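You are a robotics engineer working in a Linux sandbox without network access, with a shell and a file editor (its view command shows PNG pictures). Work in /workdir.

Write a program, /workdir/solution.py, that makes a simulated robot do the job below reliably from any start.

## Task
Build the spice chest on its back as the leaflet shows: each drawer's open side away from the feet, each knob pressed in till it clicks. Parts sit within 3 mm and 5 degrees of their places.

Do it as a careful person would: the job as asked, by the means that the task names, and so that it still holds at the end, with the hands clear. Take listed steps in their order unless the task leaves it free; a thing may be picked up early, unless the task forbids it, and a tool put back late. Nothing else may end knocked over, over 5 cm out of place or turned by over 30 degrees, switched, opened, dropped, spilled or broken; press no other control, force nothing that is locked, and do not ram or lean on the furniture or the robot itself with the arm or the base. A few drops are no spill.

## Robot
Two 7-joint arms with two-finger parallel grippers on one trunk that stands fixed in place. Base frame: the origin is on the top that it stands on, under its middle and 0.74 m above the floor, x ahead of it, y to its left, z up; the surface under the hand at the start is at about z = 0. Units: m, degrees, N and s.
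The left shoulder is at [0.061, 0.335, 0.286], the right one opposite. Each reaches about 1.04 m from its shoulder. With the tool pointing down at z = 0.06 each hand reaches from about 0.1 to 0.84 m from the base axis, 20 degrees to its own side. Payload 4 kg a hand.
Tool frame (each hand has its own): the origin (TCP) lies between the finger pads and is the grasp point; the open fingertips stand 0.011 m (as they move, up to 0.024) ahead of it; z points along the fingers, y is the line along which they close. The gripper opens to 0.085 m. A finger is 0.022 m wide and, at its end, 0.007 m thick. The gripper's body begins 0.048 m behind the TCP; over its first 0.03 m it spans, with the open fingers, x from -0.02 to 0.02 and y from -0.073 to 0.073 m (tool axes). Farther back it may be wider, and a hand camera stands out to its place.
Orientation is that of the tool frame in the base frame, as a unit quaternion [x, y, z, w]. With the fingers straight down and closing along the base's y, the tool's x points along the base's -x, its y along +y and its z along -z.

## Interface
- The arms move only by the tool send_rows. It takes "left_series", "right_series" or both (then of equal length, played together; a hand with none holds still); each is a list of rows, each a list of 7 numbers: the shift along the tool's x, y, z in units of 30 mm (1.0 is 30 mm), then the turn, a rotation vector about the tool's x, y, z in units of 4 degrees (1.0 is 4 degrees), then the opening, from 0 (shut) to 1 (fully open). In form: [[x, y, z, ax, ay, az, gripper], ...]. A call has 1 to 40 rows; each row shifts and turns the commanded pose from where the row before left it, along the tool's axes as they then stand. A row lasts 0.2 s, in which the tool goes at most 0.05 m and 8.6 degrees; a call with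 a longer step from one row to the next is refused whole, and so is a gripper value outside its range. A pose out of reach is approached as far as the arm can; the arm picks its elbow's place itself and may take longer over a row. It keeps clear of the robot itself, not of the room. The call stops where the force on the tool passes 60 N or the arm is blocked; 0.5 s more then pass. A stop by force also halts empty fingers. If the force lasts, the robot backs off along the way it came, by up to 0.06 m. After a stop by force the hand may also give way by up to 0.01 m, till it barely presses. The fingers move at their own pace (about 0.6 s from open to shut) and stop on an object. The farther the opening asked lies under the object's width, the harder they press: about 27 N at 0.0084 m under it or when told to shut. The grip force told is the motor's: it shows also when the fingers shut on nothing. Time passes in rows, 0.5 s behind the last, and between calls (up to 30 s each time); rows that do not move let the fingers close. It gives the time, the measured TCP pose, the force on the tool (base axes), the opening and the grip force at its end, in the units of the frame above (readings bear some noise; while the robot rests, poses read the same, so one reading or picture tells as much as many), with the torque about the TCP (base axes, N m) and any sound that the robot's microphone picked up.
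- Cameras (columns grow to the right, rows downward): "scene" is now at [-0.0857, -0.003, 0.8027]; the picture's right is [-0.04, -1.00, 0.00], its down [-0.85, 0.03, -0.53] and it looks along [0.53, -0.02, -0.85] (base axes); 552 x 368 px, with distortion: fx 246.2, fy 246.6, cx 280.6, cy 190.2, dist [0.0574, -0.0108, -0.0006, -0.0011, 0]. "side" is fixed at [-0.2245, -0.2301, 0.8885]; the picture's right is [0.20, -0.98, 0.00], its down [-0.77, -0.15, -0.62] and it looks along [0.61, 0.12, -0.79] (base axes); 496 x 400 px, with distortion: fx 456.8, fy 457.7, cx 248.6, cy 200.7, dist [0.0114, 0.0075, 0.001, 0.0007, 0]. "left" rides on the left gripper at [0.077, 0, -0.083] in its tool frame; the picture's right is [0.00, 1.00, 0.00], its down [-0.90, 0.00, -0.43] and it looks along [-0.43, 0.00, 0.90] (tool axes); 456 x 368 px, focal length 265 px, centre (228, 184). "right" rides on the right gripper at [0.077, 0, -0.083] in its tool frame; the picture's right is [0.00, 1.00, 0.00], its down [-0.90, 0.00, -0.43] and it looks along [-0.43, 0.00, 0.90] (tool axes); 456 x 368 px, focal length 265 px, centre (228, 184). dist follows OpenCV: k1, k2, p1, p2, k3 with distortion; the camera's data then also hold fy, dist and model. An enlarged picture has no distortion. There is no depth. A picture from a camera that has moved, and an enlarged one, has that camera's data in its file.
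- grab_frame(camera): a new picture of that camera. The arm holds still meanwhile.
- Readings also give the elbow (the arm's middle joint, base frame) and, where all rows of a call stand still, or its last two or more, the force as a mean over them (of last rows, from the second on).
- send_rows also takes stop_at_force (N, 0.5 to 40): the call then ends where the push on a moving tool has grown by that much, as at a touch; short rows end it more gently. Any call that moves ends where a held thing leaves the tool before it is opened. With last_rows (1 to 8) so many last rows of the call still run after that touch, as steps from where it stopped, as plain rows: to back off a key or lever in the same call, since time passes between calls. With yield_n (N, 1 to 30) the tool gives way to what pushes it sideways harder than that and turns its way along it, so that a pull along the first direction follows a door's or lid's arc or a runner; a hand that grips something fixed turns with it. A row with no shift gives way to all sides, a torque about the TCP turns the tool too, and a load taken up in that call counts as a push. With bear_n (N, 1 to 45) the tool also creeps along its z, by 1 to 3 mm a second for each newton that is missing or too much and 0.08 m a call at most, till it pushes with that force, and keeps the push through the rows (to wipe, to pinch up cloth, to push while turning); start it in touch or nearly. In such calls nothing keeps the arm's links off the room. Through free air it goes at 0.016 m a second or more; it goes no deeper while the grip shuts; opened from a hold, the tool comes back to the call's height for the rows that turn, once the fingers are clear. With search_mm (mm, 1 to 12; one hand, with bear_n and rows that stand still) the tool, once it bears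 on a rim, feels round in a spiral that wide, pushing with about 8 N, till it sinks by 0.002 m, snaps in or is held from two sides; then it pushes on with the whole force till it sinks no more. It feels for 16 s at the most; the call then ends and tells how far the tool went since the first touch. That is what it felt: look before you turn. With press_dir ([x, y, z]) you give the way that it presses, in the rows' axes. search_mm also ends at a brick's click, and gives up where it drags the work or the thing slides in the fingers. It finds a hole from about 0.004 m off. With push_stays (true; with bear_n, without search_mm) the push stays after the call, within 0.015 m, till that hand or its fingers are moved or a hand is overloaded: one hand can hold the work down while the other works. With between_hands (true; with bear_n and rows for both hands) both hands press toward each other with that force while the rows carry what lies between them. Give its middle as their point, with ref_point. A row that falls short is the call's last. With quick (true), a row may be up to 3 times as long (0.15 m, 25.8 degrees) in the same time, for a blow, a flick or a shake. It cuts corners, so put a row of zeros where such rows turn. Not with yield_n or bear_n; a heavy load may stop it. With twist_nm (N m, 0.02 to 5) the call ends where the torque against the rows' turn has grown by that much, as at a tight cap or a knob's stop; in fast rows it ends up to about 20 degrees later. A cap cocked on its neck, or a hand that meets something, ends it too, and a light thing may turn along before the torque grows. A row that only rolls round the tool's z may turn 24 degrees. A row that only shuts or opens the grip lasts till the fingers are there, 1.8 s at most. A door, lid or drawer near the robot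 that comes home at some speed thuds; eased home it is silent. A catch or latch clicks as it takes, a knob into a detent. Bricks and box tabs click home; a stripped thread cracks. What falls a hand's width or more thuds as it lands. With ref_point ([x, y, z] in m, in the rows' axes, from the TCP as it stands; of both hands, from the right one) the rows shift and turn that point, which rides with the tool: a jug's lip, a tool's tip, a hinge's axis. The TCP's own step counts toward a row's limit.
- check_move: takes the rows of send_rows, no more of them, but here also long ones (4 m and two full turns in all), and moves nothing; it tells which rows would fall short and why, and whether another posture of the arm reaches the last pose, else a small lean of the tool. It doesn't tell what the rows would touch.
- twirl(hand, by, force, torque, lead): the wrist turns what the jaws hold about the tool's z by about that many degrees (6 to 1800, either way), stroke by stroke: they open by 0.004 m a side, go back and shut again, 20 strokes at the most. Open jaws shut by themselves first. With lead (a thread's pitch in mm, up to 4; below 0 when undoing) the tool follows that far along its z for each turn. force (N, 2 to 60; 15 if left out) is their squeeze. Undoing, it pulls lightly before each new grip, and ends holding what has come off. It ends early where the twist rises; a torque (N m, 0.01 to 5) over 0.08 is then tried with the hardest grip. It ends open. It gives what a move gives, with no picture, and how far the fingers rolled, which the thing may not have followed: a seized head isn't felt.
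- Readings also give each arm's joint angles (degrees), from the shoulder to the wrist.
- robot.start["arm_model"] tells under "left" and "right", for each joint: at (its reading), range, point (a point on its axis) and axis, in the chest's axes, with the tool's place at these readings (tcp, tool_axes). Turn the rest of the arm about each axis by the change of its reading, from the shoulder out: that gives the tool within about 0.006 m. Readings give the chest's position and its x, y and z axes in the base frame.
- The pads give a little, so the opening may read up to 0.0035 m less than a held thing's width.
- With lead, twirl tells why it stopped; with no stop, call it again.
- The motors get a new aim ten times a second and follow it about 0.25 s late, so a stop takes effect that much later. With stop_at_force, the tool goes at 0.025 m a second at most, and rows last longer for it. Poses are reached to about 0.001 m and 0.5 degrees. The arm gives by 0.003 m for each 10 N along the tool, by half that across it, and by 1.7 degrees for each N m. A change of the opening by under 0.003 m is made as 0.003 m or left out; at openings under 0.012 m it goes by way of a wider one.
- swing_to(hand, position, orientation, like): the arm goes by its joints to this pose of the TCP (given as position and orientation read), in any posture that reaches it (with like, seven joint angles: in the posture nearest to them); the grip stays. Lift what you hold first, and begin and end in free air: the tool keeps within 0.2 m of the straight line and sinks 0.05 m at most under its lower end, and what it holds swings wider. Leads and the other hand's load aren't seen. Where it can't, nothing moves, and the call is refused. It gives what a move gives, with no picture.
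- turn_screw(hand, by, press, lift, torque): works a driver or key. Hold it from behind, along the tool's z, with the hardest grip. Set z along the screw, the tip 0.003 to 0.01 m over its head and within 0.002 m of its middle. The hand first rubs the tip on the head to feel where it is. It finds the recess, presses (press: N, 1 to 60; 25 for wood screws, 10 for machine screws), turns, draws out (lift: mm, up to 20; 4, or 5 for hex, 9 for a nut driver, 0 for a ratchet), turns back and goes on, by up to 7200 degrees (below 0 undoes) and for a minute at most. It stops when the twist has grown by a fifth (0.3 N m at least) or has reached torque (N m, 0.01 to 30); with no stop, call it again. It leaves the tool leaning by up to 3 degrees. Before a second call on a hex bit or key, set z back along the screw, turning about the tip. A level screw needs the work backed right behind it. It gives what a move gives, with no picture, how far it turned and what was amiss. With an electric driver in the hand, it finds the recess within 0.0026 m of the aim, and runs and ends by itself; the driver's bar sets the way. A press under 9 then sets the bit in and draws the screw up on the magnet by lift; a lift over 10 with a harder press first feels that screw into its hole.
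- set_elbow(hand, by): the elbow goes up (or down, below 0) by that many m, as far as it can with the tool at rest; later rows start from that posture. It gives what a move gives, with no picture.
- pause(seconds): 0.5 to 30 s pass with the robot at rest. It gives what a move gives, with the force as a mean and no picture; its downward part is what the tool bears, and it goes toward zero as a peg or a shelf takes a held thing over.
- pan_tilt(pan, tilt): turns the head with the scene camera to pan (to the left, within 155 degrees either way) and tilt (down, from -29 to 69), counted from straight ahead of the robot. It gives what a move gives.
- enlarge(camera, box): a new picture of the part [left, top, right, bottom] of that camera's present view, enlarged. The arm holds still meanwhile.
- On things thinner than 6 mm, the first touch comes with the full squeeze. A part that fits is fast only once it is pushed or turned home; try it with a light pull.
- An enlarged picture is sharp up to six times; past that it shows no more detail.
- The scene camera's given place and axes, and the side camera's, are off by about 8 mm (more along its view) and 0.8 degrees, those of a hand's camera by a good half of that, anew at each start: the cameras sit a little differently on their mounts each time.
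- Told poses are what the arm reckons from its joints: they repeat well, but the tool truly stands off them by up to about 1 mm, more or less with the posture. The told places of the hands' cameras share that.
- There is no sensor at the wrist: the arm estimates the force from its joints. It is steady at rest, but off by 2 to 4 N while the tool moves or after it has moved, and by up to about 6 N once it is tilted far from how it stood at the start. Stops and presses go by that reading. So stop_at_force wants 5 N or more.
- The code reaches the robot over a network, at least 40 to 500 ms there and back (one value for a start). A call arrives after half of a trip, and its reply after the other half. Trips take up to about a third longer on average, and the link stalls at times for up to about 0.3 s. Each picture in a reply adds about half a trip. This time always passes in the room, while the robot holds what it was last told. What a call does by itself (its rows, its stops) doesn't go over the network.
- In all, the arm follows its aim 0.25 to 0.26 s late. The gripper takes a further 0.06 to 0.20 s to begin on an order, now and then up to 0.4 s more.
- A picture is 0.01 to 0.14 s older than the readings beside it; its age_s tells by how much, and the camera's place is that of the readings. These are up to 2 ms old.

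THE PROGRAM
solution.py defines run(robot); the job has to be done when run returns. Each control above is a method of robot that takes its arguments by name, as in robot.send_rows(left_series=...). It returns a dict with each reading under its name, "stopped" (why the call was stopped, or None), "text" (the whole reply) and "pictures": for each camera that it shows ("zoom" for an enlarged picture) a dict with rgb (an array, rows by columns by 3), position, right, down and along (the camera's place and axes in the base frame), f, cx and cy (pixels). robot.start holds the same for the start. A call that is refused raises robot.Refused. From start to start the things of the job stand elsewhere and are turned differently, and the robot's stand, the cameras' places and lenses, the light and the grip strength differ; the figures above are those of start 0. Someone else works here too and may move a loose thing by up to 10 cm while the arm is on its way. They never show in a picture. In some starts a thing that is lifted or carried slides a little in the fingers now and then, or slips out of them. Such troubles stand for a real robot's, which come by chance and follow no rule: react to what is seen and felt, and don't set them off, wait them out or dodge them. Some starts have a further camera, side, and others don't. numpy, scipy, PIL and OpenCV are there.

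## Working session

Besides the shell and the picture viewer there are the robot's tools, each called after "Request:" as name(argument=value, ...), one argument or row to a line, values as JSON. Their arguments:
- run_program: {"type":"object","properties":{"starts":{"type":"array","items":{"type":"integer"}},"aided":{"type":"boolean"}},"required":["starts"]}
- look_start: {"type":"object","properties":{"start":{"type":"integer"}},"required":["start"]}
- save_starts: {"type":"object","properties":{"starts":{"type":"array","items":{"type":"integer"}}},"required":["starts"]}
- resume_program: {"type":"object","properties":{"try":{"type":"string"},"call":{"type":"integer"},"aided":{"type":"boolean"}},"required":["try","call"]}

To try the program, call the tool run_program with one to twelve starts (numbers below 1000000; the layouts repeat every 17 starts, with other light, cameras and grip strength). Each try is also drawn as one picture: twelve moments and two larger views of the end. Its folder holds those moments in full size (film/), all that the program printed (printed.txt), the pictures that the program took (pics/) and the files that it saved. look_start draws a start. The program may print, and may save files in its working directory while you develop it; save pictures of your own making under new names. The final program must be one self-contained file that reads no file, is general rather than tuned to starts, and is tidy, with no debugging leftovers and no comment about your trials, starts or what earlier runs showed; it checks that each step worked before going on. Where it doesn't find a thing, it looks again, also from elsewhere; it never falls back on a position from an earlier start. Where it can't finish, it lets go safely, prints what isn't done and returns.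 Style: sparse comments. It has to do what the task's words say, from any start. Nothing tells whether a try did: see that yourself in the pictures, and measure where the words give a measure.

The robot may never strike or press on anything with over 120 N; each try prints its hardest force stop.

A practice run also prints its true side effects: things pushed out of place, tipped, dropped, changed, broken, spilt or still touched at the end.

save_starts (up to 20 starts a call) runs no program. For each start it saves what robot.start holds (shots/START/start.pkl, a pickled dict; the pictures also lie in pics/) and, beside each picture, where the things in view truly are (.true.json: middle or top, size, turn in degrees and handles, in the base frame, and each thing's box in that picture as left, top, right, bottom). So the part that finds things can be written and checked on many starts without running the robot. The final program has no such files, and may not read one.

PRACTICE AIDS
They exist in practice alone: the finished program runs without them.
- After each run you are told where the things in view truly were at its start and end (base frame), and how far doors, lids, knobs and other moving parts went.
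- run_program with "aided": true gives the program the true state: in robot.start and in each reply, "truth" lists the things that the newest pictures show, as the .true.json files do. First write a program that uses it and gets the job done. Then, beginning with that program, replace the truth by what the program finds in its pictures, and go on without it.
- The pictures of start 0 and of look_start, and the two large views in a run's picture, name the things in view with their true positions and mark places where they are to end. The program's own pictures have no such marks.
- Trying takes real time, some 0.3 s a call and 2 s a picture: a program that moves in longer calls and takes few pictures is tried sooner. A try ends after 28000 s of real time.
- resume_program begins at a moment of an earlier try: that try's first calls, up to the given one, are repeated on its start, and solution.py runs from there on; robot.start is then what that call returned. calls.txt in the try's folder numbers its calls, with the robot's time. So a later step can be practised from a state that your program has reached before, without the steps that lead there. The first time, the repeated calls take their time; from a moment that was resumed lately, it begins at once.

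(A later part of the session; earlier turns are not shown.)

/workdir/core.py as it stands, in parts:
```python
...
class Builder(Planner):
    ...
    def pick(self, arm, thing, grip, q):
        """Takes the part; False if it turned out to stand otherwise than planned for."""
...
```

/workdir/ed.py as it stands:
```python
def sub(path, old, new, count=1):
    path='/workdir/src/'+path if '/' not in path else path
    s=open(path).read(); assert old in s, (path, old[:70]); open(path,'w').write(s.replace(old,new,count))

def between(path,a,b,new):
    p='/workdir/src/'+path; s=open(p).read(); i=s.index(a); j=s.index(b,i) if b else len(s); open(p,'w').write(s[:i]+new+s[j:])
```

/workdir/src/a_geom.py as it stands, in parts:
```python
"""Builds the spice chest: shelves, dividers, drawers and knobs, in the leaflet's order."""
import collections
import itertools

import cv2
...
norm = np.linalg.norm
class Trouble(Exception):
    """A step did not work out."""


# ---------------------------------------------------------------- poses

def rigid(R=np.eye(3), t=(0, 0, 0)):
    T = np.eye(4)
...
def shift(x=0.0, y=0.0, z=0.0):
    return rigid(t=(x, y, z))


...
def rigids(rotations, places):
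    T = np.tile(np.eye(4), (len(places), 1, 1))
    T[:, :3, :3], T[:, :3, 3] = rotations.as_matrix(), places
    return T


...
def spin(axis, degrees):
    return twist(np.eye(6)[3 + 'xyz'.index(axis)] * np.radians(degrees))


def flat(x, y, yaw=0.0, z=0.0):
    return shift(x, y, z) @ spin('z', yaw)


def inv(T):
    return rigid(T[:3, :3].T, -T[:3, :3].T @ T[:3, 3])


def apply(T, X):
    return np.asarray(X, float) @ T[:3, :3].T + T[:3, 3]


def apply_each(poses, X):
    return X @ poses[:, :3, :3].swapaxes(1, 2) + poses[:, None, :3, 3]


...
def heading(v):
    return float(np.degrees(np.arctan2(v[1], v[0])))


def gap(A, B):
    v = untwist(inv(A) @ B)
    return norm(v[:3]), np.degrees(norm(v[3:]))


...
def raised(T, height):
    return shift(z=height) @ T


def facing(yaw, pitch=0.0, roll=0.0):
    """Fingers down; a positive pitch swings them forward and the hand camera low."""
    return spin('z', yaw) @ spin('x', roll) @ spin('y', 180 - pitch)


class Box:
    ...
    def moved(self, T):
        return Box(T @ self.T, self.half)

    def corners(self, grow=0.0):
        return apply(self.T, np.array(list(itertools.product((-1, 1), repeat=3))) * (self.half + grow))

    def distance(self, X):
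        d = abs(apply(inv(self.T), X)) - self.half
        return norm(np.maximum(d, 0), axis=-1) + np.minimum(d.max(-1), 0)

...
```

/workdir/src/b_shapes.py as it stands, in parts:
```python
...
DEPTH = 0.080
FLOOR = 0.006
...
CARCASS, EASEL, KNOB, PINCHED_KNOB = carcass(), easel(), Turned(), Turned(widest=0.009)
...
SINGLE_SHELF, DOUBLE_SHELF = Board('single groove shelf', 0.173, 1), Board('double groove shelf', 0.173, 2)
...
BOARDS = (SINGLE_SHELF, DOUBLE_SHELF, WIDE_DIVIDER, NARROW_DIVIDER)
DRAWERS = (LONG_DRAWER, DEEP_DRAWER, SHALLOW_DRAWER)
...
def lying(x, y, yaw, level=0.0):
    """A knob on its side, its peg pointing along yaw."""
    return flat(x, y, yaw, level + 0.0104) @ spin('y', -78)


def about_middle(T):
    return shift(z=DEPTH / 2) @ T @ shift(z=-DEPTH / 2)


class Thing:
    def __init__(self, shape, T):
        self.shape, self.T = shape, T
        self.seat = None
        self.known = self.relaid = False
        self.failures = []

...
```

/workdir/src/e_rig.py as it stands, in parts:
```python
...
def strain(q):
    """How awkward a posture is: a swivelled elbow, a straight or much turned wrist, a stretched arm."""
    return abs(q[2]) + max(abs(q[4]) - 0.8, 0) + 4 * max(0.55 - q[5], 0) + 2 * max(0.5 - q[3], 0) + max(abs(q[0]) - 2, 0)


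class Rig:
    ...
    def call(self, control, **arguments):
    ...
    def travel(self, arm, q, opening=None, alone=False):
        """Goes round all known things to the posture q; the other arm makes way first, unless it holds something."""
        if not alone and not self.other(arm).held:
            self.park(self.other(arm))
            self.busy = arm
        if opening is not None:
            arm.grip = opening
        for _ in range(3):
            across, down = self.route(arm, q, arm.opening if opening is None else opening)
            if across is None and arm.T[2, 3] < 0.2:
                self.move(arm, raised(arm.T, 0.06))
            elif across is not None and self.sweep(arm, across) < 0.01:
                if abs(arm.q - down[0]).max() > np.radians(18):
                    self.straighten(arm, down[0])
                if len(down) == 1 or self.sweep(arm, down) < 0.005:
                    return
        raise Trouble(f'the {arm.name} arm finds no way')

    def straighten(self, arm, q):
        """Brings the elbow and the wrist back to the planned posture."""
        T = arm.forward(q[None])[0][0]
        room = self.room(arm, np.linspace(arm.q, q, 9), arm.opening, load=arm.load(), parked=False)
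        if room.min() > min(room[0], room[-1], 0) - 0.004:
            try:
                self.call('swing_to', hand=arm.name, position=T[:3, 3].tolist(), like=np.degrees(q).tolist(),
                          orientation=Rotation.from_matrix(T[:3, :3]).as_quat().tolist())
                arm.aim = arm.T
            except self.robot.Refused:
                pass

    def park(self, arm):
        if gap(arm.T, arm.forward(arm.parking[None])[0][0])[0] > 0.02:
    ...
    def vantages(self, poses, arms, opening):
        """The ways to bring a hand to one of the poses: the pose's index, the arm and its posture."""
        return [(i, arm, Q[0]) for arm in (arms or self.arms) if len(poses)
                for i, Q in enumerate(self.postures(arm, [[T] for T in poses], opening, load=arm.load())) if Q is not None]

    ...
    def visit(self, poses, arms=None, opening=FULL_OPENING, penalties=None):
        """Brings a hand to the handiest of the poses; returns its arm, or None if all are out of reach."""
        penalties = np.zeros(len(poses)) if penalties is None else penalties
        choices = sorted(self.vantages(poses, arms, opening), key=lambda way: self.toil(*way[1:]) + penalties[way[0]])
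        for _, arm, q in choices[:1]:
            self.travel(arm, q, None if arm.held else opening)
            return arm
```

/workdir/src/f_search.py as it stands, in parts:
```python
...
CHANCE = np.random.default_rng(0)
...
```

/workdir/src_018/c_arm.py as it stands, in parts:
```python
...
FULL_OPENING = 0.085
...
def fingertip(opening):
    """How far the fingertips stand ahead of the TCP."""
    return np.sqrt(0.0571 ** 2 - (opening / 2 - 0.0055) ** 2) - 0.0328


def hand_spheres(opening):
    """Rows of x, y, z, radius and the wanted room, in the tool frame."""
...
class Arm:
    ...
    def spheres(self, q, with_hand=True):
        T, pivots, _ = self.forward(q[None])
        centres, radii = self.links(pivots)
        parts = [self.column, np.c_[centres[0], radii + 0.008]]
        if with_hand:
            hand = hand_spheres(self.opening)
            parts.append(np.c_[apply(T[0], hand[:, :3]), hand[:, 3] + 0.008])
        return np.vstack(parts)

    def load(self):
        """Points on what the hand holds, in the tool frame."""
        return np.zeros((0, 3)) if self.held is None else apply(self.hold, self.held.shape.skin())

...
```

```bash
cd /workdir; cat > src/h_grip.py <<'E'


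# ---------------------------------------------------------------- choosing how to take a part

Grip = collections.namedtuple('Grip', 'cost T hold width opening rough', defaults=(False,))
Way = collections.namedtuple('Way', 'arm grip q stopover meeting', defaults=(None, None))
HOVER = 0.06
RELEASE = 0.007


def upright_grips(shape):
    """Grips on the top of a standing part; each with the tool's pose in the part's frame."""
    depth = 0.02 if shape in BOARDS else 0.015
    for yaw, pitch, roll, offset in itertools.product((0, 90, 180, 270), (0, 15, -15, 30, -30, 45, -45), (0, 10, -10),
                                                      (0, 0.03, -0.03, 0.05, -0.05)):
        span, width = shape.half[1::-1] * (1, 2) if yaw % 180 else shape.half[:2] * (1, 2)
        if width < 0.08 and (not offset or span > 0.08) and not (roll and (shape in BOARDS or yaw % 180)):
            sine = np.sin(np.radians(pitch))
            tip = spin('z', yaw) @ shift(0.008 * sine - offset, 0, DEPTH - depth + 0.003 * abs(sine))
            T, unrolled = (tip @ facing(0, pitch, angle) @ shift(z=-fingertip(width)) for angle in (roll, 0))
            cost = abs(pitch) / 15 + abs(roll) / 2 + abs(offset) / 0.006 + 2 * bool(yaw % 180)
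            yield Grip(cost, T, inv(unrolled), width, min(width + (0.03 if roll else 0.02), FULL_OPENING))


def knob_grips():
    """Grips on a lying knob. Those that show its peg to the camera can set it in; the rough ones only shift it."""
    across = itertools.product((48, 40, 55, 32, 15, 0, -20, -40), (0, 8, -8, 15, -15), [0])
    skewed = itertools.product((0, 15, -15, 30, -30, 45, -45), (0, 14, -14), (20, -20, 40, -40, 65, -65, 90))
    for (lean, roll, skew), flip in itertools.product(list(across) + list(skewed), (0, 180)):
        (sine, rolled, skewing), low = abs(np.sin(np.radians((lean, roll, skew)))), 0.005 * np.clip(lean / 25, -1, 1)
        ahead = (0.0084 - (0.011 - abs(low)) * sine - 0.02 * rolled) / np.cos(np.radians(lean))
        width = 0.02 + 0.012 * skewing
        if ahead > 0.0025:
            T = spin('y', 78) @ shift(0.009 * skewing ** 2) @ facing(180 + skew, -lean, roll * bool(skew))
            T = T @ shift(low, 0, min(ahead, 0.008) - fingertip(width)) @ spin('z', flip)
            rough = bool(skew or flip or lean < 30)
            cost = abs(roll) / 6 + (4 + abs(lean) / 30 + 2 * skewing if rough else abs(lean - 48) / 20)
            yield Grip(cost, spin('z', 0 if skew else roll) @ T, inv(T), width, width + 0.014, rough)


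def rescue_grips(shape):
    """Rough grips from all sides on a fallen board or drawer; a board counts as held by its upper half."""
    pad = np.array(list(itertools.product(np.linspace(-0.01, 0.01, 11), [0], np.arange(-0.001, -0.03, -0.002))))
    skin, overturns = shape.skin(0.004), [np.eye(4), about_middle(spin('y', 180))][:1 + (shape in BOARDS)]
    for jaws, angle in itertools.product((spin('z', 90), np.eye(4), spin('x', 90)), range(0, 360, 15)):
        frame = shape.bounds.T @ jaws @ spin('y', angle)
        width, X = 2 * abs(frame[:3, 1]) @ shape.half, apply(inv(frame), skin)
        if width > 0.081 or shape in BOARDS and frame[2, 2] > 0.01:
            continue
        for aside, depth in itertools.product(np.arange(-0.084, 0.085, 0.012), (0.006, 0.011, 0.018)):
            tip = frame @ shift(aside, 0, X[abs(X[:, 0] - aside) < 0.011, 2].min(initial=1) + depth)
            touching = apply(tip, pad)[shape.bounds.distance(apply(tip, pad)) < 0]
            if len(touching) > (20 if shape in BOARDS else 45):
                cost = 3 + norm(touching.mean(0) - frame[:3, 3]) / 0.04 + 60 / len(touching) + (width > 0.07)
                for overturn, flip in itertools.product(overturns, (0, 180)):
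                    T = tip @ shift(z=-fingertip(width)) @ spin('z', flip)
                    yield Grip(cost, overturn @ T, inv(T), width, min(round(width + 0.02, 3), FULL_OPENING), True)


def knob_rescue_grips():
    for turn, angle, aside, ahead, flip in itertools.product(range(0, 360, 30), range(180, 361, 15), (0, 0.005, -0.005),
                                                             (0.003, 0.007), (0, 180)):
        T = spin('y', angle) @ shift(aside, 0, ahead - fingertip(0.02)) @ spin('z', flip)
        yield Grip(5 + abs(angle - 282) / 20 - ahead / 0.004, spin('z', turn) @ T, inv(T), 0.02, 0.034, True)


@functools.lru_cache(None)
def grips_of(shape, rescue=False):
    if shape is KNOB:
        grips = knob_rescue_grips() if rescue else knob_grips()
    else:
        grips = rescue_grips(shape) if rescue else upright_grips(shape)
    return sorted(grips, key=lambda grip: grip.cost)


def lowest(shape, T):
    return shape.bounds.moved(T).corners()[:, 2].min()


def lift_of(thing):
    return 0.045 if thing.shape is KNOB else max(0.12 - lowest(thing.shape, thing.T), 0.05)


def alike(shape, T):
    """The poses in which the part looks the same."""
    turns = range(0, 360, 15) if shape is KNOB else (0, 180) if shape in BOARDS[1:] else (0,)
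    return [T @ spin('z', turn) for turn in turns]


def hands_apart(one, other):
    """The room between two hands, each given by its pose and opening."""
    a, b = hand_spheres(one[1]), hand_spheres(other[1])
    return (norm(apply(one[0], a[:, :3])[:, None] - apply(other[0], b[:, :3]), axis=2) - a[:, 3:4] - b[:, 3] - b[:, 4]).min()


class Planner(Surveyor):
    def reachable(self, arm, thing, pairs, left_out=()):
        """For each pair of a pose of the part and a grip, the posture from which to take it, or None."""
        found, lift = [None] * len(pairs), lift_of(thing) * (self.other(arm).held is not thing)
        for opening in {grip.opening for _, grip in pairs}:
            chosen = [i for i, (_, grip) in enumerate(pairs) if grip.opening == opening]
            tools = [pairs[i][0] @ pairs[i][1].T for i in chosen]
            paths = [[T @ shift(z=-HOVER), T @ shift(z=-HOVER / 2), T, raised(T, lift / 2), raised(T, lift)] for T in tools]
            for i, Q in zip(chosen, self.postures(arm, paths, opening, left_out)):
                found[i] = None if Q is None else Q[0]
        return found

    def open_grips(self, thing):
        """The rescue grips for which the hand has room: the best ones, and unlike each other."""
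        grips, boxes = grips_of(thing.shape, True), [box for box in self.boxes() if box.distance(thing.middle) < 0.3]
        tools, free = thing.T @ np.array([grip.T for grip in grips]), []
        for width, opening in {(grip.width, grip.opening) for grip in grips}:
            chosen = np.flatnonzero((tools[:, 2, 2] < -0.35) & [grip.width == width for grip in grips])
            tips = [(x, y * (width / 2 + 0.004), fingertip(width)) for x in (-0.011, 0.011) for y in (-1, 1)]
            chosen = chosen[apply_each(tools[chosen], np.array(tips))[..., 2].min(1) > 0.0012]
            hand = hand_spheres(opening)
            X = apply_each(tools[chosen], hand[:, :3])
            room = np.min([X[..., 2] + 0.001] + [box.distance(X) for box in boxes], axis=0)
            free += list(chosen[(room - hand[:, 3] - hand[:, 4] * self.busy.caution).min(1) > 0])
        kept = []
        for i in sorted(free, key=lambda i: grips[i].cost + 4 * tools[i, 2, 2]):
            if len(kept) < 100 and (norm((tools[kept] - tools[i])[:, :3] * (1, 1, 1, 20), axis=(1, 2)) > 0.4).all():
                kept.append(i)
        return [grips[i]._replace(cost=grips[i].cost + 4 + 4 * tools[i, 2, 2]) for i in kept]

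    def picks(self, thing, rescue=False):
        """The ways to take the part, the best first; grips like those that have failed come last."""
        grips, picks = self.open_grips(thing) if rescue else grips_of(thing.shape), []
        T = lying(*thing.T[:2, 3], heading(-thing.T[:3, 2])) if thing.shape is KNOB and not rescue else thing.T
        for arm in [arm for arm in self.arms if not arm.held]:
            for grip, q in zip(grips, self.reachable(arm, thing, [(T, grip) for grip in grips])):
                failures = sum(max(np.divide(gap(grip.T, other), (0.02, 20))) < 1 for other in thing.failures)
                if q is not None:
                    picks.append((grip.cost + strain(q) + 0.5 * (arm is not self.busy) + 2 * failures, Way(arm, grip, q)))
        return sorted(picks, key=lambda pick: pick[0])

    def shortfall(self, thing, tool, width, most):
        """How far above its place the hand has to let go of the part for want of room, or None if too far."""
        hand, rises = hand_spheres(width + RELEASE), np.arange(0, most, 0.002)
        X = apply(tool, hand[:, :3]) + rises[:, None, None] * (0, 0, 1)
        boxes = [box for box in self.boxes(thing) if box.distance(tool[:3, 3]) < 0.4]
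        room = np.min([X[..., 2]] + [box.distance(X) for box in boxes], axis=0) - hand[:, 3] - hand[:, 4]
        return next((rise for rise, least in zip(rises, room.min(1)) if least > 0), None)

    def landings(self, arm, thing, hold, width, goals):
        """The goals to which the part so held can be brought: cost, goal, and the posture above it."""
        options = []
        for goal in goals:
            T, level = goal @ inv(hold), lowest(thing.shape, goal)
            rise = self.shortfall(thing, T, width, 0.034 if thing.shape is not KNOB and level > FLOOR / 2 else 0.005)
            if rise is not None:
                above = (0.165 if thing.shape is KNOB else 0.13) - level
                options.append((rise, goal, [raised(T, above), raised(T, (above + rise) / 2), raised(T, rise)]))
        paths = self.postures(arm, [path for _, _, path in options], width + RELEASE, (thing,)) if options else []
        return sorted(((rise / 0.01 + strain(Q[0]) + 0.1 * abs(Q[0, 6]) + 0.3 * abs(Q[0, 4]), goal, Q[0])
                       for (rise, goal, _), Q in zip(options, paths) if Q is not None), key=lambda each: each[0])

    def direct(self, thing, picks, goals):
        """The best pick that can also be landed at one of the goals: its cost, the way and the goal."""
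        best, landings = (np.inf, None, None), {}
        for cost, way in picks:
            if cost < best[0]:
                key = way.arm, way.grip.hold.tobytes()
                if key not in landings:
                    landings[key] = self.landings(way.arm, thing, way.grip.hold, way.grip.width, goals)
                for extra, goal, _ in landings[key][:1]:
                    best = min(best, (cost + extra, way, goal), key=lambda each: each[0])
        return best

    def free_spots(self, thing):
        """Places on the top, within the ground that the kit covers, with room round them; the roomiest first."""
        spots = np.stack(np.meshgrid(np.arange(0.15, 0.7, 0.03), np.arange(-0.45, 0.6, 0.03), 0.01), -1).reshape(-1, 3)
        spots = spots[[cv2.pointPolygonTest(self.ground, spot[:2].tolist(), False) > 0 for spot in spots]]
        room = np.min([box.distance(spots) for box in self.boxes(thing)] + [norm(spots - arm.base, axis=1) - 0.12
                                                                              for arm in self.arms], axis=0)
        chosen = []
        for i in np.argsort(0.1 * norm(spots - self.chest.middle, axis=1) - np.minimum(room - thing.shape.half[0], 0.09)):
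            if room[i] > 0.025 + thing.shape.half[1] and all(norm(spots[i] - spot) > 0.08 for spot in chosen):
                chosen.append(spots[i])
        return chosen[:8]

    def free_places(self, thing, tilt=0):
        """Poses in which the part stands free on the top, or lies there on its side."""
        poses = [lying(x, y, yaw) if thing.shape is KNOB else flat(x, y, yaw) @ about_middle(spin('x', tilt))
                 for x, y, _ in self.free_spots(thing) for yaw in range(0, 360, 45)]
        poses = np.reshape([raised(T, -lowest(thing.shape, T) * bool(tilt)) for T in poses], (-1, 4, 4))
        X = apply_each(poses, thing.shape.skin())
        return list(poses[np.min([box.distance(X) for box in self.boxes(thing)], axis=(0, 2)) > 0.025])

    def stopovers(self, thing, goals):
        """Poses on the top from which the part can be brought to a goal with a good grip."""
        poses = self.free_places(thing)
        usable = np.zeros(len(poses), bool)
        for arm, grip in itertools.product(self.arms, grips_of(thing.shape)[:3]):
            if poses and self.landings(arm, thing, grip.hold, grip.width, goals):
                postures = self.reachable(arm, thing, [(T, grip) for T in poses], (thing,))
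                usable |= [q is not None and strain(q) < 0.3 for q in postures]
        return [T for T, good in zip(poses, usable) if good] or poses

    def meeting(self, thing, giver, grip):
        """The posture in which a hand with this grip best offers the part to the other hand, with its cost."""
        taker, best, first = self.other(giver), (np.inf, None), inv(grip.hold)
        seconds = [second for second in grips_of(thing.shape) if all(
            hands_apart((first, grip.width + RELEASE), (second.T @ shift(z=-back), second.opening)) > 0.008 for back in (0, 0.03))]
        poses = rigids(Rotation.random(6000, CHANCE), CHANCE.uniform((0.3, -0.15, 0.2), (0.65, 0.2, 0.4), (6000, 3)))
        for second in seconds[:3]:
            tools = poses @ first, poses @ second.T
            ease = np.min([T[:, :3, 2] @ (0.3, -0.6 * arm.side, -0.75) for arm, T in zip((giver, taker), tools)], axis=0)
            paths = [[[T @ shift(z=-HOVER), T] for T in each[np.argsort(-ease)[:80]]] for each in tools]
            offers = self.postures(giver, paths[0], grip.width + RELEASE, (thing,), apply(grip.hold, thing.shape.skin()))
            for P, Q in zip(offers, self.postures(taker, paths[1], second.opening, (thing,))):
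                if P is not None and Q is not None and second.cost / 3 + strain(P[1]) + strain(Q[1]) < best[0]:
                    if taker.room(Q, second.opening, [], giver.spheres(P[1], False)).min() > 0.03:
                        best = (second.cost / 3 + strain(P[1]) + strain(Q[1]), P[1])
        return best

    def plan(self, thing, goals):
        """How to take the part, and a stopover on the top or a change of hands if that is wanted for a better grip."""
        stopovers, held = None, any(arm.held is thing for arm in self.arms)
        for caution, rescue in itertools.product((1.0, 0.5, 0.15), (False,) if held else (False, True)[int(thing.fallen):]):
            for arm in self.arms:
                arm.caution = caution
            picks = self.picks(thing, rescue)
            cost, way, _ = self.direct(thing, [pick for pick in picks if thing.known and not pick[1].grip.rough], goals)
            if way and cost < min(picks[0][0] + 6, 9):
                return way
            stopovers = stopovers or self.stopovers(thing, goals)
            other_cost, other, stopover = self.direct(thing, picks[:40 if rescue else None], stopovers)
            if other and (not way or other_cost < cost - 2 and not thing.relaid):
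                return other._replace(stopover=stopover)
            if way:
                return way
            best = (np.inf, None)
            for cost, way in picks[:30 * (rescue and thing.shape is not KNOB)]:
                if cost < best[0] - 2:
                    extra, q = self.meeting(thing, way.arm, way.grip)
                    best = min(best, (cost + extra, way._replace(meeting=q)), key=lambda each: each[0])
            if best[0] < np.inf:
                return best[1]
        raise Trouble(f'no hand can take a {thing.shape.name} to its place')
E
python3 - <<'E'
from ed import *
sub('a_geom.py','import collections\n','import collections\nimport functools\n')
sub('a_geom.py','''    """A step did not work out."""
''','''    """A step did not work out."""


class NoWay(Trouble):
    """An arm did not get where it should."""
''')
sub('b_shapes.py','''        self.known = self.relaid = False
''','''        self.known = shape not in DRAWERS + (SINGLE_SHELF,)
        self.relaid = False
''')
sub('c_arm.py','''hand[:, 3] + 0.008])''','''hand[:, 3] + (0.002 if self.held else 0.008)])''')
sub('e_rig.py',"raise Trouble(f'the {arm.name} arm finds no way')","raise NoWay(f'the {arm.name} arm finds no way')")
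sub('e_rig.py','''        for _, arm, q in choices[:1]:
            self.travel(arm, q, None if arm.held else opening)
            return arm
''','''        for _, arm, q in choices[:3]:
            with contextlib.suppress(NoWay):
                self.travel(arm, q, opening)
                return arm
''')
sub('a_geom.py','import collections\n','import collections\nimport contextlib\n')
sub('e_rig.py','''        return [(i, arm, Q[0]) for arm in (arms or self.arms) if len(poses)
                for i, Q in enumerate(self.postures(arm, [[T] for T in poses], opening, load=arm.load())) if Q is not None]''',
'''        return [(i, arm, Q[0]) for arm in (arms or self.arms) if len(poses) and not arm.held
                for i, Q in enumerate(self.postures(arm, [[T] for T in poses], opening)) if Q is not None]''')
sub('e_rig.py','''            try:
                self.call('swing_to', hand=arm.name, position=T[:3, 3].tolist(), like=np.degrees(q).tolist(),
                          orientation=Rotation.from_matrix(T[:3, :3]).as_quat().tolist())
                arm.aim = arm.T
            except self.robot.Refused:
                pass
''','''            with contextlib.suppress(self.robot.Refused):
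                self.call('swing_to', hand=arm.name, position=T[:3, 3].tolist(), like=np.degrees(q).tolist(),
                          orientation=Rotation.from_matrix(T[:3, :3]).as_quat().tolist())
                arm.aim = arm.T
''')
E
```

```text
(no output)
```

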